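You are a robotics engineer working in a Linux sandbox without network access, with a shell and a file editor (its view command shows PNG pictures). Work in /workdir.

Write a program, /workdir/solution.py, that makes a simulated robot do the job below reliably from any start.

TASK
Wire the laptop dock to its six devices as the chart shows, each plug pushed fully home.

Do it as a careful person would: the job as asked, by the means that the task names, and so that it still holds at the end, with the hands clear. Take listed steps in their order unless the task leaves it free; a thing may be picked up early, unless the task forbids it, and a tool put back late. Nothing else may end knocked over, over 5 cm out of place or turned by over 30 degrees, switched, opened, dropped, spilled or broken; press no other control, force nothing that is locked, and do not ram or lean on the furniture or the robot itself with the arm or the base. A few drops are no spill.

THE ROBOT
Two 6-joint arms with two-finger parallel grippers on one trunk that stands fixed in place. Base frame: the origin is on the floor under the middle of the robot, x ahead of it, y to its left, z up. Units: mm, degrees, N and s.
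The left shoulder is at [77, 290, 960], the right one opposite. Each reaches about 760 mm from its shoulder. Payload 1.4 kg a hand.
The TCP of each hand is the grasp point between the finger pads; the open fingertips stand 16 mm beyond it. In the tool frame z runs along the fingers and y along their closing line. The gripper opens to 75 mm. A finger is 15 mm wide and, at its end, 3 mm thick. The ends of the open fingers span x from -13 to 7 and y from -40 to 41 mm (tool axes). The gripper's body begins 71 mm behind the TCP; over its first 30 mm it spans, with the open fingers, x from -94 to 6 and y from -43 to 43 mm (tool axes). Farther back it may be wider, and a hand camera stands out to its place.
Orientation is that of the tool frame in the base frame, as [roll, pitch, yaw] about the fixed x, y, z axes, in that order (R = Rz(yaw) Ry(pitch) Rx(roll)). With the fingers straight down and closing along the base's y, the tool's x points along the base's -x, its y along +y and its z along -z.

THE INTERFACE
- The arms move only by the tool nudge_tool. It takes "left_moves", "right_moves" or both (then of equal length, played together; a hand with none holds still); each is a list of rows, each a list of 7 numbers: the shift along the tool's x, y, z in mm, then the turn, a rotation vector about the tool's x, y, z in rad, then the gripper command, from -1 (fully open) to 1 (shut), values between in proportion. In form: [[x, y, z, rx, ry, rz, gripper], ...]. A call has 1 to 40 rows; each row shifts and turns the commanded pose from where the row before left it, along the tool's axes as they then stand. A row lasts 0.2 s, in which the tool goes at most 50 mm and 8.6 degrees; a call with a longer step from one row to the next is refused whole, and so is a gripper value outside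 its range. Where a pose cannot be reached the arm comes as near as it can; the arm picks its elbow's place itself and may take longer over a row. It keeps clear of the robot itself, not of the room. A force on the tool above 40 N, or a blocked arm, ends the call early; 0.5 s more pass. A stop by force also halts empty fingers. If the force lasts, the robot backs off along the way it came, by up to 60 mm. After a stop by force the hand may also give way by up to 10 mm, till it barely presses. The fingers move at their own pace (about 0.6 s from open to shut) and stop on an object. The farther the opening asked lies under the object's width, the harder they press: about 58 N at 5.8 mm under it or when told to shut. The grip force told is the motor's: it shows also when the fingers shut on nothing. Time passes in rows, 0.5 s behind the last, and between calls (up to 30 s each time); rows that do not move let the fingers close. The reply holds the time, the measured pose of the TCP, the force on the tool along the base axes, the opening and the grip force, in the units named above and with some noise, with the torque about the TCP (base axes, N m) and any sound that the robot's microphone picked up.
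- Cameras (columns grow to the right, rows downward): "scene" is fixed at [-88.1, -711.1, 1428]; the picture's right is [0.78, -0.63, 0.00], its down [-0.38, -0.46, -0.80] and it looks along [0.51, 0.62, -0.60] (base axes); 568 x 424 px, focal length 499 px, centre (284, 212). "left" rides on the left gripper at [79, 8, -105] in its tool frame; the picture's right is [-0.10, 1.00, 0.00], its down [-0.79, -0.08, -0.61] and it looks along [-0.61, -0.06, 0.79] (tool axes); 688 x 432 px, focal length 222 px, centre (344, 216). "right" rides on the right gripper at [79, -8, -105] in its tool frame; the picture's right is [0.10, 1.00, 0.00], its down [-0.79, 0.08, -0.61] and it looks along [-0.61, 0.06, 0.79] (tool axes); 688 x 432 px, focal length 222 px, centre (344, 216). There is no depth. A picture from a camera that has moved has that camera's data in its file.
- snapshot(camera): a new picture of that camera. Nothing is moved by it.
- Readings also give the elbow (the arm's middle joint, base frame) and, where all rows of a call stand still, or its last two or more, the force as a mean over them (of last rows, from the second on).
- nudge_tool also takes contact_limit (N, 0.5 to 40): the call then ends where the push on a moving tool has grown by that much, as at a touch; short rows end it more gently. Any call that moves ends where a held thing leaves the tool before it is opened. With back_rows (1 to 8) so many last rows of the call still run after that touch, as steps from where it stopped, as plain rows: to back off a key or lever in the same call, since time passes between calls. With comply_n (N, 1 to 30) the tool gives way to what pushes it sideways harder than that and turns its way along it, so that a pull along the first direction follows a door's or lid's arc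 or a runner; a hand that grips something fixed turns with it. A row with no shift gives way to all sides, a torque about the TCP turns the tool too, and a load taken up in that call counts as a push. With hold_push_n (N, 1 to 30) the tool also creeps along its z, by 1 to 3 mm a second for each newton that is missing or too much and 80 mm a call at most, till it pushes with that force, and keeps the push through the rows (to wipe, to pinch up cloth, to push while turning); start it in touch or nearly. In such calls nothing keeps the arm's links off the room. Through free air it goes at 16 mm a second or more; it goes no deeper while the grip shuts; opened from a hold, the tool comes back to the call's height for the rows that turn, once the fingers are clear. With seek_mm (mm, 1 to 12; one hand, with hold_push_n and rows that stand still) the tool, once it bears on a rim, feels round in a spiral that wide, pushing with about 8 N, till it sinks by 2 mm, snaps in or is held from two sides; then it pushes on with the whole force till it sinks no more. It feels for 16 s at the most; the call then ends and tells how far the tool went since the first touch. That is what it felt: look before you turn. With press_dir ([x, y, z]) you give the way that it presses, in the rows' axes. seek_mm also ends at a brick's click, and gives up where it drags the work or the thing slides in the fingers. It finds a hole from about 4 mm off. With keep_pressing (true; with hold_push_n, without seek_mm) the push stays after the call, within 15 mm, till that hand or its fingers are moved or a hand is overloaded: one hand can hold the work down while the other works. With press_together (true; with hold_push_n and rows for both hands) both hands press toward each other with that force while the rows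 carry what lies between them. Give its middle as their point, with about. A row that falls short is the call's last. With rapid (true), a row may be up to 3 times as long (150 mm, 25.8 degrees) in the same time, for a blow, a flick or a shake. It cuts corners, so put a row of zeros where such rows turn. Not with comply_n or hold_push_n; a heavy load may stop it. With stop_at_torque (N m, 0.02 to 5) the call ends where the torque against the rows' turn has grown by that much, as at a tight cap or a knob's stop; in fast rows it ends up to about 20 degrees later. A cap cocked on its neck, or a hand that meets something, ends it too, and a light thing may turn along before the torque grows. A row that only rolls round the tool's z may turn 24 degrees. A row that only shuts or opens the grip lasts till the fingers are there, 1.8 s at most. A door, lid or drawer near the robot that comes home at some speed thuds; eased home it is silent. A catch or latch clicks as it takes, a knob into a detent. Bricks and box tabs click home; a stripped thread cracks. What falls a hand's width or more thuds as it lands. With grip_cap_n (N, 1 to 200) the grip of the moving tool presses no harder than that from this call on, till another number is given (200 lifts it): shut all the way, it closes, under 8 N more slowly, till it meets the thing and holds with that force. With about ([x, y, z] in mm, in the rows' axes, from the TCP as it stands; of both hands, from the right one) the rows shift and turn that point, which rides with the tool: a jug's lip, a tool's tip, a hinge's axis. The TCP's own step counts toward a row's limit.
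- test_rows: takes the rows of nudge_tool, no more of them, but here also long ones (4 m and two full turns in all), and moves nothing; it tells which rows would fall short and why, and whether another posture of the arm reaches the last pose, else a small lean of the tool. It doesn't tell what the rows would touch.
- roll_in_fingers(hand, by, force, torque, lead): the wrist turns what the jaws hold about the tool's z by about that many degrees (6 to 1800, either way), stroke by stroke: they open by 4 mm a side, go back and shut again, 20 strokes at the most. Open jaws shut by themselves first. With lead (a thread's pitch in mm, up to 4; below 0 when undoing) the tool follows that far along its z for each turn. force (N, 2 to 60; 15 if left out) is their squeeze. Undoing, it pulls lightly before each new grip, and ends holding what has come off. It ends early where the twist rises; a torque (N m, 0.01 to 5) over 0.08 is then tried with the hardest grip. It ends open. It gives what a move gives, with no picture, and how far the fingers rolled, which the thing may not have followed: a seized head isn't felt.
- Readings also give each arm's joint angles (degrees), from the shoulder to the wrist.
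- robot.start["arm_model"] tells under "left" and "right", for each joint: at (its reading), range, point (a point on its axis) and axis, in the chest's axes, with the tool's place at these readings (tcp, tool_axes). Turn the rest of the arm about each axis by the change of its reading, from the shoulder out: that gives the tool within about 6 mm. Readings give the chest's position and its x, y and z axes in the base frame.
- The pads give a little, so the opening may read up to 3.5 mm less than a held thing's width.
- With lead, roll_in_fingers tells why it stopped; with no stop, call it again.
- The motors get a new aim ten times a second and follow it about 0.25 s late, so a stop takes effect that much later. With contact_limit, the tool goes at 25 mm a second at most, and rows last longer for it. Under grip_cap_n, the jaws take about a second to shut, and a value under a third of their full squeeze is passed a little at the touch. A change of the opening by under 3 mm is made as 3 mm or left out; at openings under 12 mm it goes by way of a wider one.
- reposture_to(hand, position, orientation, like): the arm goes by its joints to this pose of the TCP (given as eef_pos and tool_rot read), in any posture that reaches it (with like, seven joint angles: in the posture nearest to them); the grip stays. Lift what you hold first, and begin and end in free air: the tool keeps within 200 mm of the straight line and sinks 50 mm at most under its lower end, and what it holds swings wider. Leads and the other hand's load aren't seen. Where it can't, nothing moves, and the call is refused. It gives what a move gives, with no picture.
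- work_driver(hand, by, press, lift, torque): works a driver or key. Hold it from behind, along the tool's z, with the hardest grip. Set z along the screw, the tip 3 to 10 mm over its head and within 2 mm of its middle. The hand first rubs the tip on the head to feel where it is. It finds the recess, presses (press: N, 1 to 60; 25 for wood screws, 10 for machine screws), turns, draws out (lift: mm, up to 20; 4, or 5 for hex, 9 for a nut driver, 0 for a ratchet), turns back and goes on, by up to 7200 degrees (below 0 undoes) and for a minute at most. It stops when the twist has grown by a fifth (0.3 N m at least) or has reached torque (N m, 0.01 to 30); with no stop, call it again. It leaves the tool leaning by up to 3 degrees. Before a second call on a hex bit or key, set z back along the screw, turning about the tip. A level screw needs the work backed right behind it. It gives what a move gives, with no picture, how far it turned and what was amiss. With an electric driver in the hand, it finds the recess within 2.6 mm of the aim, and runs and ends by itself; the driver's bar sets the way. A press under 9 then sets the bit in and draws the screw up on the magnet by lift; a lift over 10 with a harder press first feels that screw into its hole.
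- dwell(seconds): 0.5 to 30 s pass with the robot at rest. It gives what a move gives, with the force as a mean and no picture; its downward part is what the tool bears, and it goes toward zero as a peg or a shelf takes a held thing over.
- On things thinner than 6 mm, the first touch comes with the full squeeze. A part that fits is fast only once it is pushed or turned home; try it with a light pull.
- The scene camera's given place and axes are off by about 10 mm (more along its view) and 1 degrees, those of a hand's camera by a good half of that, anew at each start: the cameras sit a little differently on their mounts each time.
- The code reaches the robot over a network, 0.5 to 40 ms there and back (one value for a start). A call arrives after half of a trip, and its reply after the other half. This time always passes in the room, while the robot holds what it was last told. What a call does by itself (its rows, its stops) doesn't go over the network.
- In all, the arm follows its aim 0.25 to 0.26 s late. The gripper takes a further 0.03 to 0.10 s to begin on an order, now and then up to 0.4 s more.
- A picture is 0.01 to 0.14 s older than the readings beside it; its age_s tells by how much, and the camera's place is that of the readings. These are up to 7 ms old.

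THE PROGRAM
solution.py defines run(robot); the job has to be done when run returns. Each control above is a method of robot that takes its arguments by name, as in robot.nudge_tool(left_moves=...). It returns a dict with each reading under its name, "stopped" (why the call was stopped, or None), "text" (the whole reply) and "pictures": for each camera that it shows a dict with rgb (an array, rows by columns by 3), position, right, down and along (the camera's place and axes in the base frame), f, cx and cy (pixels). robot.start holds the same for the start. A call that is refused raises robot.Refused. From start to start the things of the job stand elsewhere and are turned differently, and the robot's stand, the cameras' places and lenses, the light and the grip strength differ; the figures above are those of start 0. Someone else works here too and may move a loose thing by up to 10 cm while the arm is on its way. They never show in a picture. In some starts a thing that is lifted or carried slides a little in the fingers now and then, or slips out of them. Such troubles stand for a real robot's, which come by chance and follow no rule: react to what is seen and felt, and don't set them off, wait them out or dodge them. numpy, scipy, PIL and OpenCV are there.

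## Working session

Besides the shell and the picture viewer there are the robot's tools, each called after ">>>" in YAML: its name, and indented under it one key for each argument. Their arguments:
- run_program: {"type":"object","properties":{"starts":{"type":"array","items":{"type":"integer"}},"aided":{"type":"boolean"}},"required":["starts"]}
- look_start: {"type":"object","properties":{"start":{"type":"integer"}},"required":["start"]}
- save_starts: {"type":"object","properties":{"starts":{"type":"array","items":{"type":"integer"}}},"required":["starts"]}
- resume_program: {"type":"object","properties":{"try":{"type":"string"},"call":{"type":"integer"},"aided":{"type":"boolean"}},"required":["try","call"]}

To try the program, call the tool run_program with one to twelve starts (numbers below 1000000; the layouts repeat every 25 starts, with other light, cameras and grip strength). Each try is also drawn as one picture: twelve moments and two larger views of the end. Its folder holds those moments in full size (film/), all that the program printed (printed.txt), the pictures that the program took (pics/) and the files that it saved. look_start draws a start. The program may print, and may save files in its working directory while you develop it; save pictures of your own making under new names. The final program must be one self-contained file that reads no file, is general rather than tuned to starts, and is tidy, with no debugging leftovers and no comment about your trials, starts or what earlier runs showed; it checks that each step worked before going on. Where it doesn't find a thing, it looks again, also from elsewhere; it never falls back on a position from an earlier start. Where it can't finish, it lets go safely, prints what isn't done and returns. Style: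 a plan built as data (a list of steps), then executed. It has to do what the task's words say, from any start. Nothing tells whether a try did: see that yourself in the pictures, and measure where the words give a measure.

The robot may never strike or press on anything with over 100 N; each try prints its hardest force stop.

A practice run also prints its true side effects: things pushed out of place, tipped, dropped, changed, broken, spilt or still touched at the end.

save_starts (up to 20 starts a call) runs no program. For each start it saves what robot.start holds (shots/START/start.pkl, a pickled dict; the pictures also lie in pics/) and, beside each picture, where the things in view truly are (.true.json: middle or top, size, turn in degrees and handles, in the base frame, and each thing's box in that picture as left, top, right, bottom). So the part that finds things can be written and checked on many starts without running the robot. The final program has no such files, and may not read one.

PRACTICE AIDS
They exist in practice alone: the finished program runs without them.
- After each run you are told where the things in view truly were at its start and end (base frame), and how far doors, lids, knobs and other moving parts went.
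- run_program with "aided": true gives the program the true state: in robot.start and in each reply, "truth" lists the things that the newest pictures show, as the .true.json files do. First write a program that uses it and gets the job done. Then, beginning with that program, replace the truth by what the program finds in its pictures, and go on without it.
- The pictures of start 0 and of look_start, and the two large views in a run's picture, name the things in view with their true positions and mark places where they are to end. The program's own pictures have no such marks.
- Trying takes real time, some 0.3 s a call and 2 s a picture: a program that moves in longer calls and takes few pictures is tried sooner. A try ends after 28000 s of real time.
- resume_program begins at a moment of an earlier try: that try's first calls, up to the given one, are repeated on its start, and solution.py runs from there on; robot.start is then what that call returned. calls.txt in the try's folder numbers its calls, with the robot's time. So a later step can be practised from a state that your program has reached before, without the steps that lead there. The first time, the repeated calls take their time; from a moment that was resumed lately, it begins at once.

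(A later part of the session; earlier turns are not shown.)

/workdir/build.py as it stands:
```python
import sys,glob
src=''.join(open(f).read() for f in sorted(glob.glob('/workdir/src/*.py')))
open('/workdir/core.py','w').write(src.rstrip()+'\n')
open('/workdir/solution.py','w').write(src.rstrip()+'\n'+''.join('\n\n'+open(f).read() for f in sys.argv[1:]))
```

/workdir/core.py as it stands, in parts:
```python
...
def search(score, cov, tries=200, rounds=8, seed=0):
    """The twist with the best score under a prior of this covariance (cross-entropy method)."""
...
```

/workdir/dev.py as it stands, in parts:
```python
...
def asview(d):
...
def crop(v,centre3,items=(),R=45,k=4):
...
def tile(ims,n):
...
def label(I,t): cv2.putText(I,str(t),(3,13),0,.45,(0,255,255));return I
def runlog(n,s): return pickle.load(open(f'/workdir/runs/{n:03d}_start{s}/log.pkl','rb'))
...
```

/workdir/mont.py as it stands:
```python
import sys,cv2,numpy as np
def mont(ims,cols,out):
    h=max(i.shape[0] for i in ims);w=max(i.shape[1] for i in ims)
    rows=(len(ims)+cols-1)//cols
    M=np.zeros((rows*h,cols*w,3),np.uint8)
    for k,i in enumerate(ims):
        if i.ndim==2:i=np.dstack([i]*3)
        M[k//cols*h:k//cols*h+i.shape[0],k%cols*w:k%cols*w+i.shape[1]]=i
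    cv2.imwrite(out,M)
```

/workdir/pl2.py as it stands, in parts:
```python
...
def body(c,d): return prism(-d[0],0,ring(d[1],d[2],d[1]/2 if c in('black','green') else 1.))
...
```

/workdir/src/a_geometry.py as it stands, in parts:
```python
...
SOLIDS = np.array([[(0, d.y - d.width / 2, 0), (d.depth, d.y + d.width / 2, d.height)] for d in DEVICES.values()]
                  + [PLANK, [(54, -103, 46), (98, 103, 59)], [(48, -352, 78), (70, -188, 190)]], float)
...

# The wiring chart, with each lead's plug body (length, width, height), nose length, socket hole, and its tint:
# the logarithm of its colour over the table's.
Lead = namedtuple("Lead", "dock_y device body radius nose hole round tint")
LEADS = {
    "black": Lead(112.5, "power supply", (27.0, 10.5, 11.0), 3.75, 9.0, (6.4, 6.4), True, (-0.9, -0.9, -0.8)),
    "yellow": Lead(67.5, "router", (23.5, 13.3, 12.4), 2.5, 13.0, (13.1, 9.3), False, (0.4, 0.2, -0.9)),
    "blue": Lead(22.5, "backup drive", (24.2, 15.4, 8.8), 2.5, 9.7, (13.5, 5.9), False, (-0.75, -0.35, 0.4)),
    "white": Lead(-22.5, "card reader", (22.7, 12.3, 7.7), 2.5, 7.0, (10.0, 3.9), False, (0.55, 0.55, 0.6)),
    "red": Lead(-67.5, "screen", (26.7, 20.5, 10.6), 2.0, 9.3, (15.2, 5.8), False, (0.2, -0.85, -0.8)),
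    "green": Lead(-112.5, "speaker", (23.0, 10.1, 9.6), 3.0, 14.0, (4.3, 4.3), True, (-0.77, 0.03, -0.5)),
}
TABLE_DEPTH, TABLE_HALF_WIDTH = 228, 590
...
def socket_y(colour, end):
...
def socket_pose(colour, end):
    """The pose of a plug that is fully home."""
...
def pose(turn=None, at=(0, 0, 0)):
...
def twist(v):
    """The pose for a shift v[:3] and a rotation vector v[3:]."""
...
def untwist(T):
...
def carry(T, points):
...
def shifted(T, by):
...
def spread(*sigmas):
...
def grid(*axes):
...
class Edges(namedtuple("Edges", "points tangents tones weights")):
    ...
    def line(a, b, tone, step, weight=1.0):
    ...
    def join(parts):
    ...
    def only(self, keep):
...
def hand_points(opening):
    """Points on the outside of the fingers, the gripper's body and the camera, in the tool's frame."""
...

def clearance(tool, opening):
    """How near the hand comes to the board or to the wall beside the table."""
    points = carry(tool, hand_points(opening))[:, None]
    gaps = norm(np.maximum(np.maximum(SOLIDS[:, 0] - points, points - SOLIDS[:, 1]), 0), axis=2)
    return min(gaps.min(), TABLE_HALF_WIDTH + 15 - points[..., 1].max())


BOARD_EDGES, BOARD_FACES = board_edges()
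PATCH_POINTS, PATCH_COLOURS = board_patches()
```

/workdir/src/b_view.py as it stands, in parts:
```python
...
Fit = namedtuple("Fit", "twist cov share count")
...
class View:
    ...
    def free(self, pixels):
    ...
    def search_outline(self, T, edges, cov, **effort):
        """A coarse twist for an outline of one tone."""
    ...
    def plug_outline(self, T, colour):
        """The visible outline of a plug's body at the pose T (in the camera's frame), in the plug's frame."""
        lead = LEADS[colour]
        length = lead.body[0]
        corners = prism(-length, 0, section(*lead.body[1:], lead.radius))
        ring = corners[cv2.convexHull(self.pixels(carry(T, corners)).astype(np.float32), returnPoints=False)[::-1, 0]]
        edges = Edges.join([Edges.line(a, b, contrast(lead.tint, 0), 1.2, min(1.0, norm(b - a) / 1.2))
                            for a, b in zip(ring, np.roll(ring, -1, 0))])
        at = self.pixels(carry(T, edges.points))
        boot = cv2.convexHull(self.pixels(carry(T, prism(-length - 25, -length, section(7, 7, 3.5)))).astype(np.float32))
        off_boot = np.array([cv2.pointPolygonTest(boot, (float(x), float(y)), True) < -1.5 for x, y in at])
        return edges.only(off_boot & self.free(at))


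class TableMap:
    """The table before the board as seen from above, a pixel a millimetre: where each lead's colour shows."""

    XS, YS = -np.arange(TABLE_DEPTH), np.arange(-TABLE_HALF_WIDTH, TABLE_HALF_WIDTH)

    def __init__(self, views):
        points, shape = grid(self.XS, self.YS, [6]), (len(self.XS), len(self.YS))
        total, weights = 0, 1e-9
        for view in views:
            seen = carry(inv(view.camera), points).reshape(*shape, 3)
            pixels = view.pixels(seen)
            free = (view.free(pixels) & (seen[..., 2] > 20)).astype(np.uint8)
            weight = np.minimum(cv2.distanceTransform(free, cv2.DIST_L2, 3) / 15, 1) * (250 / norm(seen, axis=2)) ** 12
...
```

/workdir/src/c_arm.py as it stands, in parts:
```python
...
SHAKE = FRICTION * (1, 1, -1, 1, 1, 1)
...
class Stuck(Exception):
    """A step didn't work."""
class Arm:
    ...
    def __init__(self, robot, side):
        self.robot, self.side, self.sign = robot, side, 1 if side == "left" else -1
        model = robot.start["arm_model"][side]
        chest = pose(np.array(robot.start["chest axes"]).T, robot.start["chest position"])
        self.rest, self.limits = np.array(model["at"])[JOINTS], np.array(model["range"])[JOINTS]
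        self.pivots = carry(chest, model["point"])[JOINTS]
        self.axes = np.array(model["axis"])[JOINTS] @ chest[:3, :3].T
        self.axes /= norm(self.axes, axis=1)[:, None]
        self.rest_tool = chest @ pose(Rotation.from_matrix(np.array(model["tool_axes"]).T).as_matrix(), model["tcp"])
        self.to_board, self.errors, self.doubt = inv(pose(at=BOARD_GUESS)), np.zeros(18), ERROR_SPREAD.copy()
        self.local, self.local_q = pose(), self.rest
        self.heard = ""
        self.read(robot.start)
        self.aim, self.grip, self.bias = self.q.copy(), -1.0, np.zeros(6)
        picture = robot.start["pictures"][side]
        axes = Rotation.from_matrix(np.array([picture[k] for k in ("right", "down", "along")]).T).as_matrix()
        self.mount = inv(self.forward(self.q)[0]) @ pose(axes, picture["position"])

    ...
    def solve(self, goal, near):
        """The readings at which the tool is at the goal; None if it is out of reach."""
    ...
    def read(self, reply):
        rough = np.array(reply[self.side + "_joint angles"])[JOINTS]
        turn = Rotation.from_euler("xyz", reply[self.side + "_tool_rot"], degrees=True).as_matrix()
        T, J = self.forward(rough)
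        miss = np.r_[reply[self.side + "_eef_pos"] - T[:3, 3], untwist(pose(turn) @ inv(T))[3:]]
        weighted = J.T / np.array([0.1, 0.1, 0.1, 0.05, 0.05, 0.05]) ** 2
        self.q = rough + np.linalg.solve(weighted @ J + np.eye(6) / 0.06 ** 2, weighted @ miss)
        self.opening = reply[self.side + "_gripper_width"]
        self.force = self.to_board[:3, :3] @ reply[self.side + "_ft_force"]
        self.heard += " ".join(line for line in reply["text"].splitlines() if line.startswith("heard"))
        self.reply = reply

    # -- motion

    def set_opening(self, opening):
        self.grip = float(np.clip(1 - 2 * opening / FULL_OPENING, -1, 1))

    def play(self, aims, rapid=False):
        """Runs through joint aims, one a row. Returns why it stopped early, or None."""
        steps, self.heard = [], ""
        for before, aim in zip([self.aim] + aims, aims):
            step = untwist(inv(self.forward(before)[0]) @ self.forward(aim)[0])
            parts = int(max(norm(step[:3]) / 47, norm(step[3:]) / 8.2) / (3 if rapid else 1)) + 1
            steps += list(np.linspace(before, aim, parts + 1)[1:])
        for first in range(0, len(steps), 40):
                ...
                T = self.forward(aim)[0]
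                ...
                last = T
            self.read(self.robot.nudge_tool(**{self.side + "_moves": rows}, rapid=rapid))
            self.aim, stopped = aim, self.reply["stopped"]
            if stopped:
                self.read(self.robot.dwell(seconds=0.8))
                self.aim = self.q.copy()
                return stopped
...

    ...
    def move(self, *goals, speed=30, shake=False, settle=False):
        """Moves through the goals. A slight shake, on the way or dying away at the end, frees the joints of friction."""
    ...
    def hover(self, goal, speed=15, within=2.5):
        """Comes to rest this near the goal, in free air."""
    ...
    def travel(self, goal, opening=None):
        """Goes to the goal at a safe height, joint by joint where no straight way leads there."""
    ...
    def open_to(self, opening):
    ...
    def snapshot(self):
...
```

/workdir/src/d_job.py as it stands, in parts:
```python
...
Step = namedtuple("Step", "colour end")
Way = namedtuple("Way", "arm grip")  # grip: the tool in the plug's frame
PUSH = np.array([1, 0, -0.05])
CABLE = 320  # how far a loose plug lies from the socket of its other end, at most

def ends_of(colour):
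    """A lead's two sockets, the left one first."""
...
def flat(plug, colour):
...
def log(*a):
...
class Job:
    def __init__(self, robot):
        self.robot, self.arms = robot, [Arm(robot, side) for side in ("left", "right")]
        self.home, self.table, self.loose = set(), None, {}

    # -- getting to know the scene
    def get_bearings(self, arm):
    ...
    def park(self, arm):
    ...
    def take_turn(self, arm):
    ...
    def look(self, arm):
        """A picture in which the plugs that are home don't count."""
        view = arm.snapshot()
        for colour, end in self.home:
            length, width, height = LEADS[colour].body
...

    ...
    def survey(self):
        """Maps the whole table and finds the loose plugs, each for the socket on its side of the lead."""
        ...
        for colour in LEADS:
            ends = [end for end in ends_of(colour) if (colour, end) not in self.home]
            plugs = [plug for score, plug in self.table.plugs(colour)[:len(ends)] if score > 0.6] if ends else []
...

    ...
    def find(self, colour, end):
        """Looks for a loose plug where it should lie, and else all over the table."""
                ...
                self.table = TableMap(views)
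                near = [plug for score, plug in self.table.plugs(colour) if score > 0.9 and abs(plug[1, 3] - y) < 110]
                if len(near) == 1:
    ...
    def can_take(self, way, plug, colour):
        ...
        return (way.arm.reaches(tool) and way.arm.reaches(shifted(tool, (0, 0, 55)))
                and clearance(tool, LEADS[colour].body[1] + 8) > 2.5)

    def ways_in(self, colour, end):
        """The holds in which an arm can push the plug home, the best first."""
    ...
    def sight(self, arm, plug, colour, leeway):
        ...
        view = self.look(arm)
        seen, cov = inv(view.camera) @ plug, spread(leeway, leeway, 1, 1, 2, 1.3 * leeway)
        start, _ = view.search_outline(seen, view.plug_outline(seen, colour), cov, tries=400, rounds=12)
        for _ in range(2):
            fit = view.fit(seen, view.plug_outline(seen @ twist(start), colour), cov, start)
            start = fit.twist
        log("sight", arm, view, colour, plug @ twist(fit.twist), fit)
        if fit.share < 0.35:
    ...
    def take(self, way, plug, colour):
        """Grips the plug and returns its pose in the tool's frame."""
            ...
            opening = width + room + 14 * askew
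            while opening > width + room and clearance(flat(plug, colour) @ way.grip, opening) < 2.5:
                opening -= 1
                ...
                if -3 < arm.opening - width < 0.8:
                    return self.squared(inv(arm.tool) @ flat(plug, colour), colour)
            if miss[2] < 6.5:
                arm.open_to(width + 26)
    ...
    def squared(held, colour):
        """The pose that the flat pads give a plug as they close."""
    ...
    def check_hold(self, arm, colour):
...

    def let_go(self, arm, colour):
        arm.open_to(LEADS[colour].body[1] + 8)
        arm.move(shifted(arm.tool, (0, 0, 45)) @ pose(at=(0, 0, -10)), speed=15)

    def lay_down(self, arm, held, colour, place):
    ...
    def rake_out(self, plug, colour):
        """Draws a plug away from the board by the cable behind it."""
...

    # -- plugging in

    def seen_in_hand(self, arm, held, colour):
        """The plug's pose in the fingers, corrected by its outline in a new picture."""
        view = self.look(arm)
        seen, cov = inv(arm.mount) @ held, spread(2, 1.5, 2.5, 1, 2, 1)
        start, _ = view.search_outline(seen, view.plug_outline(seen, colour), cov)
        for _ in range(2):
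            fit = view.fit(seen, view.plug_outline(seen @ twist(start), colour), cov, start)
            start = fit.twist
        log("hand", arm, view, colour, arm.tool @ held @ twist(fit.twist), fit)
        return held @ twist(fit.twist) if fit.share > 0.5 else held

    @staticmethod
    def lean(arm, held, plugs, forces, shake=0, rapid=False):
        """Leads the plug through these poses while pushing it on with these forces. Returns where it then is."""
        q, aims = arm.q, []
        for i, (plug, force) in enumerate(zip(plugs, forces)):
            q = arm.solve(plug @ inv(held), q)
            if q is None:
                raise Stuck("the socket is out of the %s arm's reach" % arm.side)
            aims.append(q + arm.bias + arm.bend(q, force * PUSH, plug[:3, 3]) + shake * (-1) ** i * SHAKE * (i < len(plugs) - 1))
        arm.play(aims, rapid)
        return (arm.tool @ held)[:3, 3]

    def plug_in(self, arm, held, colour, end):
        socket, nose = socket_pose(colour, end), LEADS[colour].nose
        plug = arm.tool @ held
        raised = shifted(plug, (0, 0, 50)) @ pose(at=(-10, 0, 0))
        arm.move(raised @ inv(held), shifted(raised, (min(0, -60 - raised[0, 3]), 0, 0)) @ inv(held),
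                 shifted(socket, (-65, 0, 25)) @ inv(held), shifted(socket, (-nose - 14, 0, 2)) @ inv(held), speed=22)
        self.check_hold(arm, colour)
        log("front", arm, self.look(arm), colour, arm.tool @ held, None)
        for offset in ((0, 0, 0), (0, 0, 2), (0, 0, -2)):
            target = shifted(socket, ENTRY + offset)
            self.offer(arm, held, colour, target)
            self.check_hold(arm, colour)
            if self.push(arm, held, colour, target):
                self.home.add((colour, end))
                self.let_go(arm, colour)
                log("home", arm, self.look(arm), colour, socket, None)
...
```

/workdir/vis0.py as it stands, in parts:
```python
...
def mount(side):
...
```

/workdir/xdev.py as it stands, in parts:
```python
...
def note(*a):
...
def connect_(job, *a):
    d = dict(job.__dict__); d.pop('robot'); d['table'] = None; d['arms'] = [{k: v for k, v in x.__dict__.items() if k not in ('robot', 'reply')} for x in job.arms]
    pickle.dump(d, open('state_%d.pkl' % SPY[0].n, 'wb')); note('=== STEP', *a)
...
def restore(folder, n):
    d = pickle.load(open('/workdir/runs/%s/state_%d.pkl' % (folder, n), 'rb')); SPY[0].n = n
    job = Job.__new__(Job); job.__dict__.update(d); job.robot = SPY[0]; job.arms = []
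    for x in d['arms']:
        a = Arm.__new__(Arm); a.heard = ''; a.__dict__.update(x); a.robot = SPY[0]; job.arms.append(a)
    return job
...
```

```bash
cd /workdir; python3 - <<'E'
p='src/a_geometry.py';s=open(p).read()
s=s.replace('(23.0, 10.1, 9.6), 3.0, 14.0','(23.0, 10.1, 9.6), 3.0, 12.5')
s=s.replace('''# The wiring chart, with each lead's plug body (length, width, height), nose length, socket hole, and its tint:
# the logarithm of its colour over the table's.''','''# The wiring chart, with each lead's plug body (length, width, height), its corner radius, nose length, socket hole,
# and its tint: the logarithm of its colour over the table's.''')
a=s.index('def clearance(');b=s.index('BOARD_EDGES, BOARD_FACES =')
s=s[:a]+'''def clearance(tool, opening, seated=()):
    """How near the hand comes to the board, to the plugs seated in it or to the wall beside the table."""
    boxes = [socket_pose(colour, end)[:3, 3] + np.array([(-1.7, -0.5, -0.5), (0, 0.5, 0.5)]) * LEADS[colour].body
             for colour, end in seated]
    boxes, points = np.array([*SOLIDS, *boxes]), carry(tool, hand_points(opening))[:, None]
    gaps = norm(np.maximum(np.maximum(boxes[:, 0] - points, points - boxes[:, 1]), 0), axis=2)
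    return min(gaps.min(), TABLE_HALF_WIDTH + 15 - points[..., 1].max())


'''+s[b:]
open(p,'w').write(s)

p='src/c_arm.py';s=open(p).read()
s=s.replace('''        self.heard = ""
        self.read(robot.start)''','''        self.sounds = []
        self.read(robot.start)''')
s=s.replace('''        self.heard += " ".join(line for line in reply["text"].splitlines() if line.startswith("heard"))
''','''        self.sounds += [line for line in reply["text"].splitlines() if line.startswith("heard")]
''')
s=s.replace('''        self.reply = reply

''','''        self.reply = reply

    def heard(self, sound):
        """Whether this sound came since it was last asked for."""
        before, self.sounds = self.sounds, [line for line in self.sounds if sound not in line]
        return before != self.sounds

''')
s=s.replace('steps, self.heard = [], ""','steps = []')
s=s.replace('''            self.read(self.robot.nudge_tool(**{self.side + "_moves": rows}, rapid=rapid))
''','''            try:
                self.read(self.robot.nudge_tool(**{self.side + "_moves": rows}, rapid=rapid))
            except self.robot.Refused as refusal:
                raise Stuck(str(refusal))
''')
open(p,'w').write(s)

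p='src/d_job.py';s=open(p).read()
a=s.index('    # -- plugging in');
s=s[:a]+'''    # -- plugging in

    def seen_in_hand(self, arm, held, colour):
        """The plug's pose in the fingers, corrected by its outline in a new picture."""
        self.check_hold(arm, colour)
        view, seen = self.look(arm), inv(arm.mount) @ held
        for cov in (spread(1.5, 1.5, 2.5, 1, 2, 1), spread(4, 1.5, 5, 1, 8, 1)):
            fit = view.fit_plug(seen, colour, cov)
            log("hand", arm, view, colour, arm.tool @ held @ twist(fit.twist), fit)
            if fit.share > 0.45:
                return held @ twist(fit.twist)
        return held

    @staticmethod
    def lean(arm, held, ahead, forces, shake=False):
        """Pushes the plug straight on with these forces, one a row, expecting it to yield so far."""
        at = (arm.tool @ held)[:3, 3]
        q = arm.solve(pose(at=at + (ahead, 0, 0)) @ inv(held), arm.q)
        if q is None:
            raise Stuck("the socket is out of the %s arm's reach" % arm.side)
        bend = arm.bend(q, PUSH, at)
        aims = [q + arm.bias + force * bend + shake * (-1) ** i * SHAKE for i, force in enumerate(forces)]
        arm.play(aims, rapid=max(forces) > 15)
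        log("lean", max(forces), untwist(arm.tool @ held), arm.force)
        return (arm.tool @ held)[0, 3] - at[0]

    def offer(self, arm, held, colour, socket, spot, steer):
        """Sets the nose lightly against the socket and steers it to a spot there. Returns where its tip then is."""
        nose, shallowest = LEADS[colour].nose, np.inf
        for _ in range(6):
            arm.move(shifted(socket, steer + (-nose, *spot)) @ inv(held), speed=1.5, shake=True)
            tip = carry(arm.tool @ held, (nose, 0, 0)) - socket[:3, 3]
            log("offer", spot, tip, steer)
            if norm((tip[1:] - spot) / (0.7, 0.9)) < 1 or tip[0] > shallowest + 1.5:
                break
            shallowest = min(shallowest, tip[0])
            steer[:] = tip[0] + 4, *(steer[1:] - np.clip(tip[1:] - spot, -2.5, 2.5))
        return tip

    def enter(self, arm, held, colour, socket):
        """Tries the likeliest spots till the nose sticks in the hole. Returns the plug's pose in the fingers."""
        chances, steer = np.exp(-norm(SPOTS / (1.0, 1.5), axis=1) ** 2 / 2), np.array([6.0, 0, 0])
        for count in range(14):
            tip = self.offer(arm, held, colour, socket, SPOTS[chances.argmax()], steer)
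            self.check_hold(arm, colour)
            sunk = self.lean(arm, held, 3, (4, 8, 11, 13, 13, 13, 9, 5, 2))
            if sunk > 4 or self.lean(arm, held, 0, (0, -1, -1.3, -1.3, -1.3, -1.3), shake=True) > -2:
                return held
            if count == 0:
                ray = held[:3, 3] - arm.mount[:3, 3]
                held, steer[0] = shifted(held, -tip[0] * ray / (ray @ held[:3, 0])), 4
            before, held = held, self.seen_in_hand(arm, held, colour)
            log("missed", tip, (inv(before) @ held)[:3, 3])
            chances *= 1 - (0.85 if count else 0.4) * np.exp(-norm(SPOTS - tip[1:], axis=1) ** 2 / 1.5)
        raise Stuck("the %s plug doesn't find its hole" % colour)

    def push_home(self, arm, held, colour, end):
        """Pushes a little harder each time till the plug snaps home, lets go and looks."""
        snapped = arm.heard("snap")
        for force in PUSHES:
            if snapped:
                break
            self.lean(arm, held, 2, (5, 10, 14, force, force, 14, 9, 4, 1))
            snapped = arm.heard("snap")
        self.lean(arm, held, 0, (0.5,))
        self.let_go(arm, colour)
        gap = self.gap(arm, colour, end)
        if gap is not None and gap < (3 if snapped else 0.5) or snapped and gap is None:
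            return self.home.add((colour, end))
        if gap is not None:
            self.ajar.add((colour, end))
        raise Stuck("the %s plug didn't snap into the %s" % (colour, end))

    def gap(self, arm, colour, end):
        """How far a plug stands out of its socket; None if none is seen in it."""
        view, socket = self.look(arm), socket_pose(colour, end)
        fit = view.fit_plug(inv(view.camera) @ socket, colour, spread(4, 0.5, 0.4, 1, 1, 1))
        log("gap", arm, view, colour, socket @ twist(fit.twist), fit)
        return -fit.twist[0] if fit.share > 0.45 else None

    def plug_in(self, way, plug, colour, end):
        arm, socket = way.arm, socket_pose(colour, end)
        held = self.take(way, plug, colour)
        raised = shifted(arm.tool @ held, (0, 0, 50)) @ pose(at=(-10, 0, 0))
        path = (raised, shifted(raised, (min(0, -60 - raised[0, 3]), 0, 0)), shifted(socket, (-65, 0, 25)))
        arm.move(*(T @ inv(held) for T in path), speed=22)
        self.check_hold(arm, colour)
        arm.move(shifted(socket, (-LEADS[colour].nose - 7, 0, 0)) @ inv(held), speed=12, settle=True)
        arm.heard("snap")
        self.push_home(arm, self.enter(arm, self.seen_in_hand(arm, held, colour), colour, socket), colour, end)

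    def over_socket(self, colour, end):
        """Brings the open hand over a socket and returns the hold for its plug."""
        way = self.ways_in(colour, end)[0]
        self.take_turn(way.arm)
        way.arm.travel(shifted(socket_pose(colour, end) @ way.grip, (-5, 0, 45)), opening=LEADS[colour].body[1] + 10)
        return way

    def push_again(self, colour, end):
        """Takes a plug that sits part way in its socket and pushes it home."""
        self.ajar.discard((colour, end))
        arm, grip = self.over_socket(colour, end)
        gap = self.gap(arm, colour, end)
        if gap is None:
            raise Stuck("the %s plug has left the %s" % (colour, end))
        plug = shifted(socket_pose(colour, end), (-gap, 0, 0))
        arm.hover(shifted(plug @ grip, (0, 0, 16)))
        self.look(arm)
        arm.move(plug @ grip, speed=4, shake=True)
        arm.open_to(0)
        self.check_hold(arm, colour)
        self.push_home(arm, inv(arm.tool) @ plug, colour, end)

    def inspect(self):
        """Looks at every plug that counts as home."""
        for colour, end in sorted(self.home, key=lambda step: socket_y(*step)):
            arm = self.over_socket(colour, end).arm
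            self.home.remove((colour, end))
            gap = self.gap(arm, colour, end)
            if gap is not None:
                (self.home if gap < 1.5 else self.ajar).add((colour, end))

    def connect(self, colour, end):
        """Brings a plug home, after freeing or turning it if need be."""
        if (colour, end) in self.ajar:
            return self.push_again(colour, end)
        for _ in range(4):
            plug = self.find(colour, end)
            way = next((way for way in self.ways_in(colour, end) if self.can_take(way, plug, colour)), None)
            log("connect", colour, end, plug, way)
            if way:
                return self.plug_in(way, plug, colour, end)
            detour = self.detour(plug, colour, end)
            if detour:
                way, place = detour
                log("aside", way, place)
                self.lay_down(way.arm, self.take(way, plug, colour), colour, place)
                self.loose[colour, end] = place
            else:
                self.rake_out(plug, colour)
        raise Stuck("no good hold on the %s plug was found" % colour)

    def recover(self):
        """Puts back what a hand still holds, and lifts the hands off the table."""
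        if self.load:
            arm, held, colour, place = self.load
            try:
                self.check_hold(arm, colour)
                x, _, z = (arm.tool @ held)[:3, 3]
                arm.move(shifted(arm.tool, (min(0, -30 - x), 0, 0)), shifted(arm.tool, (min(0, -70 - x), 0, 55 - z)), speed=10)
                self.lay_down(arm, held, colour, place)
            except Stuck:
                self.let_go(arm, colour)

    def plan(self):
        """The plugs in the middle of the table first, from the board outward; then the outer ones."""
        inner, outer = [(-1, Step(*step)) for step in self.ajar], []
        for colour in LEADS:
            ends = [end for end in ends_of(colour) if (colour, end) in self.loose]
            ends.sort(key=lambda end: abs(self.loose[colour, end][1, 3]))
            if len(ends) == 2 and ends[0] != "dock":
                inner += [(1000 + i + 2 * (colour == "red"), Step(colour, end)) for i, end in enumerate(ends)]
            else:
                inner += [(-self.loose[colour, end][0, 3], Step(colour, end)) for end in ends[:-1]]
                outer += [(abs(socket_y(colour, end)), Step(colour, end)) for end in ends[-1:]]
        return [step for part in (inner, outer) for _, step in sorted(part)]

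    def execute(self, plan):
        for step in plan:
            for _ in range(2):
                try:
                    self.connect(*step)
                    break
                except Stuck as trouble:
                    log("stuck", trouble)
                    self.troubles[step] = trouble
                    self.recover()
            if any([arm.heard("pop") for arm in self.arms]):
                return self.inspect()

    def missing(self):
        return [Step(colour, end) for colour in LEADS for end in ends_of(colour) if (colour, end) not in self.home]


def run(robot):
    job = Job(robot)
    try:
        for arm in job.arms:
            job.get_bearings(arm)
        for _ in range(ROUNDS):
            job.survey()
            plan = job.plan()
            log("plan", plan)
            job.execute(plan)
            if not job.missing():
                break
        for arm in job.arms:
            job.park(arm)
    except Stuck as trouble:
        print("Stopped: %s." % trouble)
    for step in job.missing():
        print("Not done: the %s lead isn't home in the %s (%s)." % (*step, job.troubles.get(step, "its plug wasn't reached")))
'''
s=s.replace('''PUSH = np.array([1, 0, -0.05])
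''','''ROUNDS = 4
PUSH, PUSHES = np.array([1, 0, -0.05]), (22, 29, 33, 36, 36)  # the way of a push, and its forces in N
SPOTS = grid(np.arange(-4, 4.1, 0.25), np.arange(-5, 5.1, 0.25))  # where a hole may be, from where it seems to be
''')
s=s.replace('''        self.home, self.table, self.loose = set(), None, {}
''','''        self.home, self.ajar, self.loose = set(), set(), {}  # the plugs, by colour and socket
        self.table, self.load, self.troubles = None, None, {}
''')
s=s.replace('''        """A picture in which the plugs that are home don't count."""
        view = arm.snapshot()
        for colour, end in self.home:''','''        """A picture in which the plugs in the sockets don't count."""
        view = arm.snapshot()
        for colour, end in self.home | self.ajar:''')
s=s.replace("ends = [end for end in ends_of(colour) if (colour, end) not in self.home]","ends = [end for end in ends_of(colour) if (colour, end) not in self.home | self.ajar]")
s=s.replace("if score > 0.9 and abs(plug[1, 3] - y) < 110]","if score > 0.7 and abs(plug[1, 3] - y) < 110]")
s=s.replace("clearance(tool, LEADS[colour].body[1] + 8) > 2.5)","clearance(tool, LEADS[colour].body[1] + 8, self.home) > 2.5)")
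s=s.replace("clearance(flat(plug, colour) @ way.grip, opening) < 2.5","clearance(flat(plug, colour) @ way.grip, opening, self.home) < 2.5")
s=s.replace('''        seen, cov = inv(view.camera) @ plug, spread(leeway, leeway, 1, 1, 2, 1.3 * leeway)
        start, _ = view.search_outline(seen, view.plug_outline(seen, colour), cov, tries=400, rounds=12)
        for _ in range(2):
            fit = view.fit(seen, view.plug_outline(seen @ twist(start), colour), cov, start)
            start = fit.twist
''','''        fit = view.fit_plug(inv(view.camera) @ plug, colour, spread(leeway, leeway, 1, 1, 2, 1.3 * leeway))
''')
s=s.replace('''                    return self.squared(inv(arm.tool) @ flat(plug, colour), colour)
''','''                    held = self.squared(inv(arm.tool) @ flat(plug, colour), colour)
                    self.load = arm, held, colour, flat(plug, colour)
                    return held
''')
s=s.replace('''    def let_go(self, arm, colour):
''','''    def let_go(self, arm, colour):
        self.load = None
''')
open(p,'w').write(s)

p='src/b_view.py';s=open(p).read()
s=s.replace('''        return edges.only(off_boot & self.free(at))
''','''        return edges.only(off_boot & self.free(at))

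    def fit_plug(self, T, colour, cov):
        """The twist of a plug that is expected at the pose T, within this covariance."""
        fit = Fit(np.zeros(6), cov, 0.0, 0.0)
        for count in range(3):
            edges = self.plug_outline(T @ twist(fit.twist), colour)
            if len(edges.points) < 4:
                return fit._replace(share=0.0)
            if count:
                fit = self.fit(T, edges, cov, fit.twist)
            else:
                fit = fit._replace(twist=self.search_outline(T, edges, cov, tries=400, rounds=12)[0])
        return fit
''')
open(p,'w').write(s)
p='xdev.py';s=open(p).read()
s=s.replace("a.heard = ''; a.__dict__.update(x);","a.sounds = []; x.pop('heard', 0); a.__dict__.update(x);")
s=s.replace("job = Job.__new__(Job); job.__dict__.update(d);","job = Job.__new__(Job); job.ajar, job.load, job.troubles = set(), None, {}; job.__dict__.update(d);")
s=s.replace("d['table'] = None;","d['table'] = d['load'] = None; d['troubles'] = {};")
open(p,'w').write(s)
E
cat > e12.py <<'E'
def experiment(robot):
    job = restore('011_start2', 23)
    job.execute(job.plan())
    note('missing', job.missing())
    job.inspect()
    for arm in job.arms: job.park(arm)
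E
python3 build.py xdev.py e12.py; python3 -c "import core"
```

```text
(no output)
```

>>> resume_program:
  try: "011_start2"
  call: 23
  aided: true

```text
start 2: the program crashed; ended at 947 s after 568 calls; force stops 0; side effects: none; picture: runs/017_start2/film.png
truly, at the start (base frame, mm): black lead middle [358.0, 194.0, 743.0]; black plug middle [366.0, 381.0, 745.0], turned -3.0 degrees; black plug middle [350.0, 9.0, 745.0], turned 177.0 degrees; yellow lead middle [433.0, -270.0, 743.0]; yellow plug middle [442.0, -81.0, 746.0], turned -3.0 degrees; yellow plug middle [424.0, -459.0, 746.0], turned 177.0 degrees; blue lead middle [507.0, 218.0, 743.0]; blue plug middle [504.0, 405.0, 744.0], turned 1.0 degrees; blue plug middle [509.0, 31.0, 744.0], turned -179.0 degrees; white lead middle [483.0, -233.0, 743.0]; white plug middle [502.0, -47.0, 744.0], turned -6.0 degrees; white plug middle [465.0, -419.0, 744.0], turned 174.0 degrees; red lead middle [423.0, 173.0, 743.0]; red plug middle [413.0, 358.0, 745.0], turned 3.0 degrees; red plug middle [433.0, -13.0, 745.0], turned -177.0 degrees; green lead middle [370.0, -236.0, 743.0]
truly, at the end (base frame, mm): black lead middle [465.0, 200.0, 761.0]; black plug middle [546.0, 325.0, 771.0], turned -90.0 degrees; black plug middle [546.0, 83.0, 771.0], turned -90.0 degrees; yellow lead middle [464.0, 154.0, 758.0]; yellow plug middle [549.0, 242.0, 771.0], turned -90.0 degrees; yellow plug middle [549.0, 38.0, 771.0], turned -90.0 degrees; blue lead middle [454.0, 90.0, 755.0]; blue plug middle [547.0, 155.0, 771.0], turned -91.0 degrees; blue plug middle [547.0, -7.0, 771.0], turned -90.0 degrees; white lead middle [454.0, -133.0, 755.0]; white plug middle [547.0, -52.0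, 771.0], turned -90.0 degrees; white plug middle [547.0, -215.0, 771.0], turned -90.0 degrees; red lead middle [460.0, -186.0, 761.0]; red plug middle [545.0, -98.0, 771.0], turned -89.0 degrees; red plug middle [545.0, -300.0, 771.0], turned -90.0 degrees; green lead middle [469.0, -255.0, 759.0]
Traceback (most recent call last):
  File "solution.py", line 1294, in run
    try: (globals().get('experiment') or _run)(SPY[0])
         ~~~~~~~~~~~~~~~~~~~~~~~~~~~~~~~~~~~~~^^^^^^^^
  File "solution.py", line 1304, in experiment
    job.inspect()
    ~~~~~~~~~~~^^
  File "solution.py", line 1150, in inspect
    arm = self.over_socket(colour, end).arm
          ~~~~~~~~~~~~~~~~^^^^^^^^^^^^^
  File "solution.py", line 1129, in over_socket
    way.arm.travel(shifted(socket_pose(colour, end) @ way.grip, (-5, 0, 45)), opening=LEADS[colour].body[1] + 10)
    ~~~~~~~~~~~~~~^^^^^^^^^^^^^^^^^^^^^^^^^^^^^^^^^^^^^^^^^^^^^^^^^^^^^^^^^^^^^^^^^^^^^^^^^^^^^^^^^^^^^^^^^^^^^^^
  File "solution.py", line 708, in travel
    raise Stuck("the %s arm finds no way there" % self.side)
<run_path>.Stuck: the right arm finds no way there
```

```bash
cd /workdir; cat > sl.py <<'E'
import sys,re
f=sys.argv[1]; out=''
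for l in open(f):
    m=re.match(r'\[(\d+) (\d+)s\] +(\S+) ?(.*)',l)
    if not m:
        if len(sys.argv)>2: out+='\n'+l.rstrip()[:160]
        continue
    n,t,tag,r=m.groups(); b=[','.join(x.split()) for x in re.findall(r'\[([^\]]*)\]',r)]
    sh=re.search(r'share (\S+)',r)
    if tag=='===': out+='\n[%s %ss] %s:'%(n,t,r[5:])
    elif tag=='offer': out+=' o(%s)'%b[1]
    elif tag=='lean': out+=' P%s(%s)'%(r.split()[0],b[0].split(',')[0]) if r.split()[0]!='0.50' else ''
    elif tag=='hand': out+=' H(%s %s)'%(sh[1],','.join(b[0].split(',')[i] for i in (0,1,2,4)))
    elif tag=='gap': out+=' G(%s %s)'%(sh[1],b[0].split(',')[0])
    elif tag=='down': out+=' d(%s)'%b[0]
    elif tag=='shut': out+=' s'+r
    elif tag=='sight': out+=' '+sh[1].split('/')[0][1:]
    elif tag=='survey': out+=' S%d'%(r.count(',')+1)
    elif tag=='connect': out+=' @(%s)'%','.join('%.0f'%float(x) for x in re.search(r'\((\S+) (\S+) .*? y(\S+)\)',r).groups())+(' '+re.search(r'(left|right|None)',r)[1][0].upper())
    elif tag=='aside': out+=' ASIDE(%s)'%','.join('%.0f'%float(x) for x in re.findall(r'\((\S+) (\S+) [^)]*? y(\S+)\)',r)[-1])
    elif tag=='!': out+=' !'+re.sub(r"[\[\]']|heard: |stops so far: \d+,? ?|; the commanded.*",'',r)[:70]
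    elif tag=='missed': out+=' MISS'
    elif tag=='plan': out+='\nPLAN '+r
    else: out+=' <%s %s>'%(tag,r[:110]) if tag!='end' else '\n[%s %ss] end'%(n,t)
print(out)
E
python3 sl.py runs/017_start2/log.txt
```

```text
[23 0s] blue dock: S1 @(-50,59,-96) L .00 .97 d(0.,2.6,-0.7) .94 s-0.40 H(0.80/16 0.1,0.2,-0.7,0.8) o(0.3,-1.9,0.1) o(0.9,-1.,-0.6) o(1.,-0.7,-0.7) o(1.,-0.7,-0.8) o(1.,0.8,-0.) o(0.7,0.3,-0.8) P13(-5.4) P0(-7.) !snap P22(-1.5) G(0.90/61 0.4)
[49 78s] white dock: S1 @(-53,-18,82) R .00 .00 d(-0.3,-0.5,0.1) .00 s-0.70 H(1.00/9 0.1,0.2,0.6,0.) o(-0.6,-1.4,0.9) o(-0.7,-0.6,0.9) o(-0.8,0.4,0.8) o(0.1,-0.9,0.8) o(-0.1,0.2,1.2) o(-0.1,0.6,0.9) P13(-4.6) P0(-5.7) !snap P22(-1.4) G(1.00/59 -0.1)
[75 122s] green dock: S1 S4 @(-182,-10,90) R .80 .63 d(-0.7,-2.1,2.) .67 s-1.00 H(1.00/7 0.1,-0.8,0.4,0.) o(3.2,-0.7,-0.7) o(4.3,-0.9,-1.) o(4.,-0.9,-1.4) o(3.7,0.6,-1.) o(4.,0.2,-0.9) o(4.1,0.2,-0.7) P13(-2.3) P22(-0.8) !snap P29(3.3) G(0.81/44 1.3)
[110 177s] black dock: S1 S4 @(-207,28,-92) L .00 .97 d(1.1,-1.1,2.9) .99 s-0.40 H(0.47/8 0.2,0.2,1.4,-0.) o(3.,1.,0.6) o(2.7,0.,0.7) P13(-3.4) P0(-4.1) P22(-1.6) !snap P29(2.4) G(0.85/58 0.3)
[141 226s] yellow router: S1 S4 @(-113,-45,88) N ASIDE(-140,-21,30) .00 .97 d(0.9,-1.4,0.9) .99 s0.00 S1 S4 @(-140,-22,48) L .97 .90 d(0.5,-0.5,1.5) .91 s-0.20 H(0.93/13 0.2,0.3,-0.4,0.5) o(2.1,-0.5,-0.5) P13(-5.6) P22(-3.5) !snap, , stopped in row 8 (left hand): the arm was blocked P29(-0.4) G(0.86/60 -0.7)
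[196 308s] yellow dock: S1 S4 @(-137,-40,-86) L .89 .93 d(3.1,3.8,1.8) .81 s-0.20 H(0.79/11 0.,0.4,-0.1,-0.) o(1.3,-1.4,1.8) o(1.4,-1.6,0.1) o(1.3,-1.2,-1.2) o(2.1,1.8,-2.) o(2.9,1.6,-0.2) P13(-5.4) P22(-3.7) !snap,  P29(0.9) G(0.86/60 -0.3)
[233 369s] red screen: S1 @(-122,9,-88) N ASIDE(-80,21,-45) .98 .95 d(-2.9,2.,2.1) .93 s-0.20 S1 @(-80,20,-52) R .97 .00 d(-2.5,2.3,2.9) .96 s-0.40 H(0.95/34 0.9,-1.2,0.4,2.6) o(-0.5,1.8,-0.5) o(-0.6,0.8,-1.2) o(-0.6,0.5,-0.8) o(-0.3,-0.4,-0.5) P13(-5.9) P0(-6.6) !snap,  P22(-1.9) G(0.57/49 -1.7)
[274 439s] red dock: S1 @(-106,51,82) R .99 .98 d(0.7,-1.,1.1) .00 s-0.40 H(0.41/11 0.3,0.,0.4,0.6) H(0.72/19 -0.2,0.1,4.,-8.) o(2.5,1.,-0.2) o(2.6,0.9,-0.1) o(2.5,-0.2,-1.5) o(2.6,-0.7,-1.9) o(2.1,-0.7,-1.5) o(1.7,-0.2,-0.6) P13(-6.8) P0(-18.3) H(0.69/15 1.3,0.1,7.1,0.2) MISS o(1.2,-1.6,2.7) o(0.8,-1.,4.) o(0.8,-0.,0.8) P13(-7.9) P0(-17.) H(0.73/16 0.3,0.,1.9,0.) MISS o(0.9,1.8,-0.8) o(1.4,1.1,-0.5) o(1.9,0.7,-0.9) P13(-5.8) P0(-13.) H(0.73/16 -0.3,0.2,-1.6,-0.1) MISS o(2.9,0.1,-3.9) o(2.9,-0.2,-3.3) o(2.,-1.9,-2.2) o(1.8,-2.1,-2.1) o(1.4,-1.7,-1.8) o(0.9,-0.6,1.1) P13(-7.5) P0(-15.8) H(0.72/15 0.2,-0.,1.1,0.) MISS o(1.1,-0.6,2.8) o(1.4,-1.,2.3) o(1.2,-1.,1.2) o(1.4,-1.,0.8) o(0.7,0.1,0.2) o(1.6,-1.2,-0.5) P13(-7.5) P0(-16.1) H(0.69/15 -0.1,0.1,-0.5,-0.) MISS o(3.6,1.1,-3.8) o(3.8,0.2,-3.3) o(4.2,-0.,-2.2) P13(-4.7) P0(-13.) H(0.78/17 0.5,-0.2,2.4,0.3) MISS o(3.7,-0.8,-4.6) o(3.4,0.1,-4.) o(3.2,3.,-0.9) o(3.9,0.8,-0.1) o(2.9,0.8,0.7) P13(-4.8) P0(-14.4) H(0.71/15 0.,-0.1,0.,-0.) MISS o(2.,1.1,3.8) o(1.5,1.4,2.8) o(1.9,-0.2,3.3) o(1.8,-0.3,3.1) o(1.8,-0.6,3.4) o(1.5,0.2,3.8) P13(-7.2) P0(-15.2) H(0.73/16 -0.7,0.5,-3.5,-0.1) MISS o(1.4,-0.3,0.2) o(1.2,0.5,3.1) o(1.3,0.4,3.) P13(-7.3) P0(-16.6) H(0.74/16 0.2,-0.6,1.4,-0.) MISS o(1.3,0.4,1.9) o(0.5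,2.1,1.1) o(0.6,1.6,-0.3) P13(-7.8) P0(-16.9) H(0.72/15 0.,0.1,0.3,-0.) MISS o(2.3,0.8,-2.2) o(3.3,-0.2,-2.3) o(3.4,-0.5,-2.2) P13(-5.7) P0(-15.3) H(0.78/17 0.3,0.2,1.8,0.2) MISS o(3.7,0.3,-0.1) o(3.8,-0.1,-0.5) o(2.4,0.2,1.3) o(2.3,1.2,1.3) P13(-5.2) P0(-14.) H(0.73/16 0.,-0.4,0.3,-0.1) MISS o(1.3,0.2,1.) o(1.2,-0.7,1.9) P13(-5.8) P0(-14.7) H(0.72/17 -0.2,1.1,-0.2,-0.) MISS o(3.3,-0.1,-0.3) o(2.6,1.6,-0.6) o(2.9,2.3,-0.3) o(3.2,1.2,-1.4) P13(-5.2) P0(-15.5) H(0.76/18 0.5,-0.7,3.,-0.) MISS <stuck the red plug doesn't find its hole>
[392 642s] red dock: S1 @(-106,48,80) R .98 .00 d(3.2,-2.9,1.2) .96 s-0.40 H(0.59/15 0.2,1.4,3.,0.1) o(1.7,1.2,2.2) o(2.,1.4,2.5) o(2.5,1.2,2.1) o(2.8,1.,1.5) o(3.3,0.5,1.6) P13(-4.) P0(-4.9) !snap,  P22(-0.6) G(0.64/55 0.5)
[418 688s] blue backup drive: S1 S4 @(-68,343,78) L .00 .99 d(-0.8,-3.9,0.4) .82 s-0.40 <stuck it is out of the left arm's reach>
[444 726s] blue backup drive: S1 S4 @(-66,343,78) L .00 .00 d(-0.2,-1.5,0.5) .85 s-0.40 H(0.65/13 0.,-0.2,-0.7,0.5) o(1.,0.4,-0.4) P13(-4.8) !snap,  P22(0.1) G(0.76/52 0.4)
[474 773s] white card reader: S1 S4 @(-90,-342,-76) R .93 .97 d(1.1,3.2,0.) .88 s-0.70 H(1.00/8 0.1,0.,1.2,-0.2) o(-0.2,0.1,0.4) P13(-4.1) P0(-5.) !snap,  P22(-1.8) G(1.00/58 0.1)
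[505 820s] green speaker: S1 S4 @(-187,-390,-96) R .76 .62 d(0.5,-0.5,1.9) .51 s-1.20 H(0.83/5 0.1,-0.7,0.1,0.) o(3.,-0.9,-1.5) o(3.,-0.2,-1.5) o(2.9,-0.4,-1.1) o(2.5,0.4,-0.9) o(1.8,0.9,-1.7) o(1.,-0.,-0.5) P13(-4.2) P22(-2.) !snap, , stopped in row 8 (right hand): the arm was blocked P29(2.) G(0.84/46 0.1)
[541 875s] black power supply: S1 S4 @(-180,299,80) L .75 .94 d(0.3,-2.1,1.9) .65 s-0.40 H(0.58/7 0.,0.6,-0.4,-0.) o(2.4,-4.,-0.1) o(2.5,-2.7,-0.4) o(3.,-0.8,-0.4) o(2.3,1.2,-0.5) o(2.3,0.8,-0.8) o(2.3,1.1,-0.9) P13(-3.6) P0(-5.1) !snap,  P22(2.5) G(0.97/66 0.1) <missing []> G(0.89/49 0.8) G(0.83/71 -0.4) G(1.00/58 0.1) G(0.87/48 -0.) G(0.73/63 -1.6) G(0.98/57 -0.) <Traceback (most recent call last):>
[591 947s] end
```

```bash
cd /workdir; ls -la --time-style=full-iso runs/017_start2 | cut -c30-; grep -n "hand red\|gap red" runs/017_start2/log.txt | cut -c1-200 | sed -n '1,6p;17,22p'; cat > s9.py <<'E'
from dev import *
from core import *
import sys
L=runlog(int(sys.argv[1]),int(sys.argv[2]));ns=list(map(int,sys.argv[3].split(',')));R=int(sys.argv[4]) if len(sys.argv)>4 else 40;ims=[]
for n in ns:
  for d in [d for d in L if 'P' in d and d['n']==n]:
    v=asview(d);c=d['colour'];Q=d['P'];e=v.plug_outline(inv(v.camera)@Q,c)
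    ims.append(cv2.resize(label(crop(v,carry(Q,(-12,0,0)),[(carry(Q,e.points),(255,255,0))],R,4),'%d %s'%(d['n'],d['tag'])),(280,280),interpolation=cv2.INTER_AREA))
cv2.imwrite('v/a.png',tile(ims,4))
E
```

```text
 4096 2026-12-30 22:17:42.825765427 +0000 .
 4096 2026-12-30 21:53:24.177712115 +0000 ..
13091 1970-01-01 00:00:00.000000000 +0000 calls.txt
 4096 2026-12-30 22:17:42.765765425 +0000 film
10068 1970-01-01 00:00:00.000000000 +0000 film.png
88559 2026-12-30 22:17:20.989764629 +0000 log.pkl
36966 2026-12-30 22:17:20.989764629 +0000 log.txt
12288 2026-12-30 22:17:20.863183136 +0000 pics
 1043 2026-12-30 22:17:20.993764629 +0000 printed.txt
67415 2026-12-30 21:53:24.184974829 +0000 solution.py
10936 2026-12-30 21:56:30.355515193 +0000 state_110.pkl
10776 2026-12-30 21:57:34.321141790 +0000 state_141.pkl
10616 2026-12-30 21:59:31.661725546 +0000 state_196.pkl
11223 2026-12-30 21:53:24.829156041 +0000 state_23.pkl
10456 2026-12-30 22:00:57.730483346 +0000 state_233.pkl
10459 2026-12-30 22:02:51.644214316 +0000 state_274.pkl
10535 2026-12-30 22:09:31.090611607 +0000 state_392.pkl
10465 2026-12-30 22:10:45.184730041 +0000 state_418.pkl
10043 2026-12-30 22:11:33.558643427 +0000 state_444.pkl
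 9973 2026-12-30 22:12:38.377123624 +0000 state_474.pkl
11275 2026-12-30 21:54:27.478948827 +0000 state_49.pkl
 9813 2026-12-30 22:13:53.015352215 +0000 state_505.pkl
 9653 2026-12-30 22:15:35.017151095 +0000 state_541.pkl
11287 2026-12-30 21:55:28.053810366 +0000 state_75.pkl
147:[263 423s] hand red (-12.7 -267.4 33.8 | r0.1 p2.2 y0.6) share 0.95/34 d [ 0.9 -1.2  0.4 -0.2  2.6  0.1] board 0.84/168 [-0.7 -0.3 -0.8  0.1 -0.3 -0. ] open 20.1 TRUE [ -34.4 -273.3   35. ] y0.0 t
157:[274 439s] gap red (-2.0 -270.4 29.4 | r-0.1 p0.0 y0.6) share 0.57/49 d [-1.7 -0.7 -0.1 -0.1  0.   0.6] board 0.84/197 [-0.4  0.2 -0.1  0.1 -0.2  0. ] open 29.1 TRUE [ -24.5 -276.5   30. ] y0.0 t9
166:[288 465s] hand red (-16.5 -65.4 30.6 | r-0.0 p0.5 y0.4) share 0.41/11 d [ 0.3  0.   0.4  0.   0.6 -0. ] board 0.83/175 [-0.4  0.5  0.2 -0.  -0.2  0.1] open 20.1 TRUE [-35.3 -71.2  32. ] y1.0 t91
167:[288 465s] hand red (-16.9 -65.3 34.2 | r-0.1 p-8.1 y0.4) share 0.72/19 d [-0.2  0.1  4.  -0.1 -8.  -0. ] board 0.83/175 [-0.4  0.5  0.2 -0.  -0.2  0.1] open 20.1 TRUE [-35.3 -71.2  32. ] y1.0 t91
176:[297 480s] hand red (-18.7 -72.0 25.7 | r-0.3 p2.6 y0.3) share 0.69/15 d [ 1.3  0.1  7.1  0.   0.2 -0. ] board 0.90/131 [ 0.3  0.7 -0.  -0.1 -0.  -0. ] open 19.9 TRUE [-37.4 -78.1  17. ] y1.0 t80
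183:[303 490s] hand red (-16.9 -70.8 24.3 | r-0.2 p2.2 y0.6) share 0.73/16 d [ 0.3  0.   1.9  0.2  0.  -0.1] board 0.90/121 [-0.4  0.4  0.3  0.  -0.1  0.1] open 19.9 TRUE [-36.4 -77.1  14. ] y1.0 t81
271:[380 622s] hand red (-14.4 -69.8 22.6 | r-0.2 p1.8 y0.3) share 0.72/17 d [-0.2  1.1 -0.2  0.  -0.  -0. ] board 0.89/110 [-0.   0.1 -0.1  0.   0.  -0. ] open 19.9 TRUE [-33.4 -77.2  11. ] y1.0 t81
279:[387 633s] hand red (-15.1 -70.6 22.7 | r-0.2 p2.1 y0.5) share 0.76/18 d [ 0.5 -0.7  3.   0.1 -0.   0.1] board 0.90/106 [-0.1  0.3 -0.1  0.  -0.  -0. ] open 19.9 TRUE [-35.4 -77.2   8. ] y1.0 t80
290:[406 668s] hand red (-13.9 -64.0 32.5 | r0.2 p-0.2 y0.3) share 0.59/15 d [ 0.2  1.4  3.  -0.1  0.1  0. ] board 0.83/175 [-0.1  0.2 -0.2  0.  -0.2 -0. ] open 20.1 TRUE [-32.3 -71.3  31. ] y1.0 t91
301:[418 688s] gap red (0.2 -67.1 29.5 | r0.1 p-0.1 y-0.1) share 0.64/55 d [ 0.5  0.4  0.   0.1 -0.1 -0.1] board 0.81/222 [ 1.1  0.2  0.2  0.   0.1 -0. ] open 27.9 TRUE [-19.3 -74.6  31. ] y1.0 t91
391:[583 939s] gap red (-0.7 -269.3 29.4 | r0.0 p-0.3 y-0.7) share 0.83/71 d [-0.4  0.4 -0.1  0.  -0.3 -0.7] board 0.75/136 [ 0.4 -0.1  0.4  0.1  0.  -0.1] open 31.0 TRUE [ -24.5 -276.5   31. ] y0.0 t
394:[589 945s] gap red (-1.9 -67.1 29.5 | r0.1 p0.2 y-0.1) share 0.73/63 d [-1.6  0.4 -0.   0.1  0.2 -0.1] board 0.80/198 [-0.9  0.1  0.7  0.  -0.   0.3] open 31.0 TRUE [-19.3 -74.6  31. ] y1.0 t91
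```

```bash
cd /workdir; python3 s9.py 17 2 263,274,288,297,303,380,406 42
```

```text
(no output)
```

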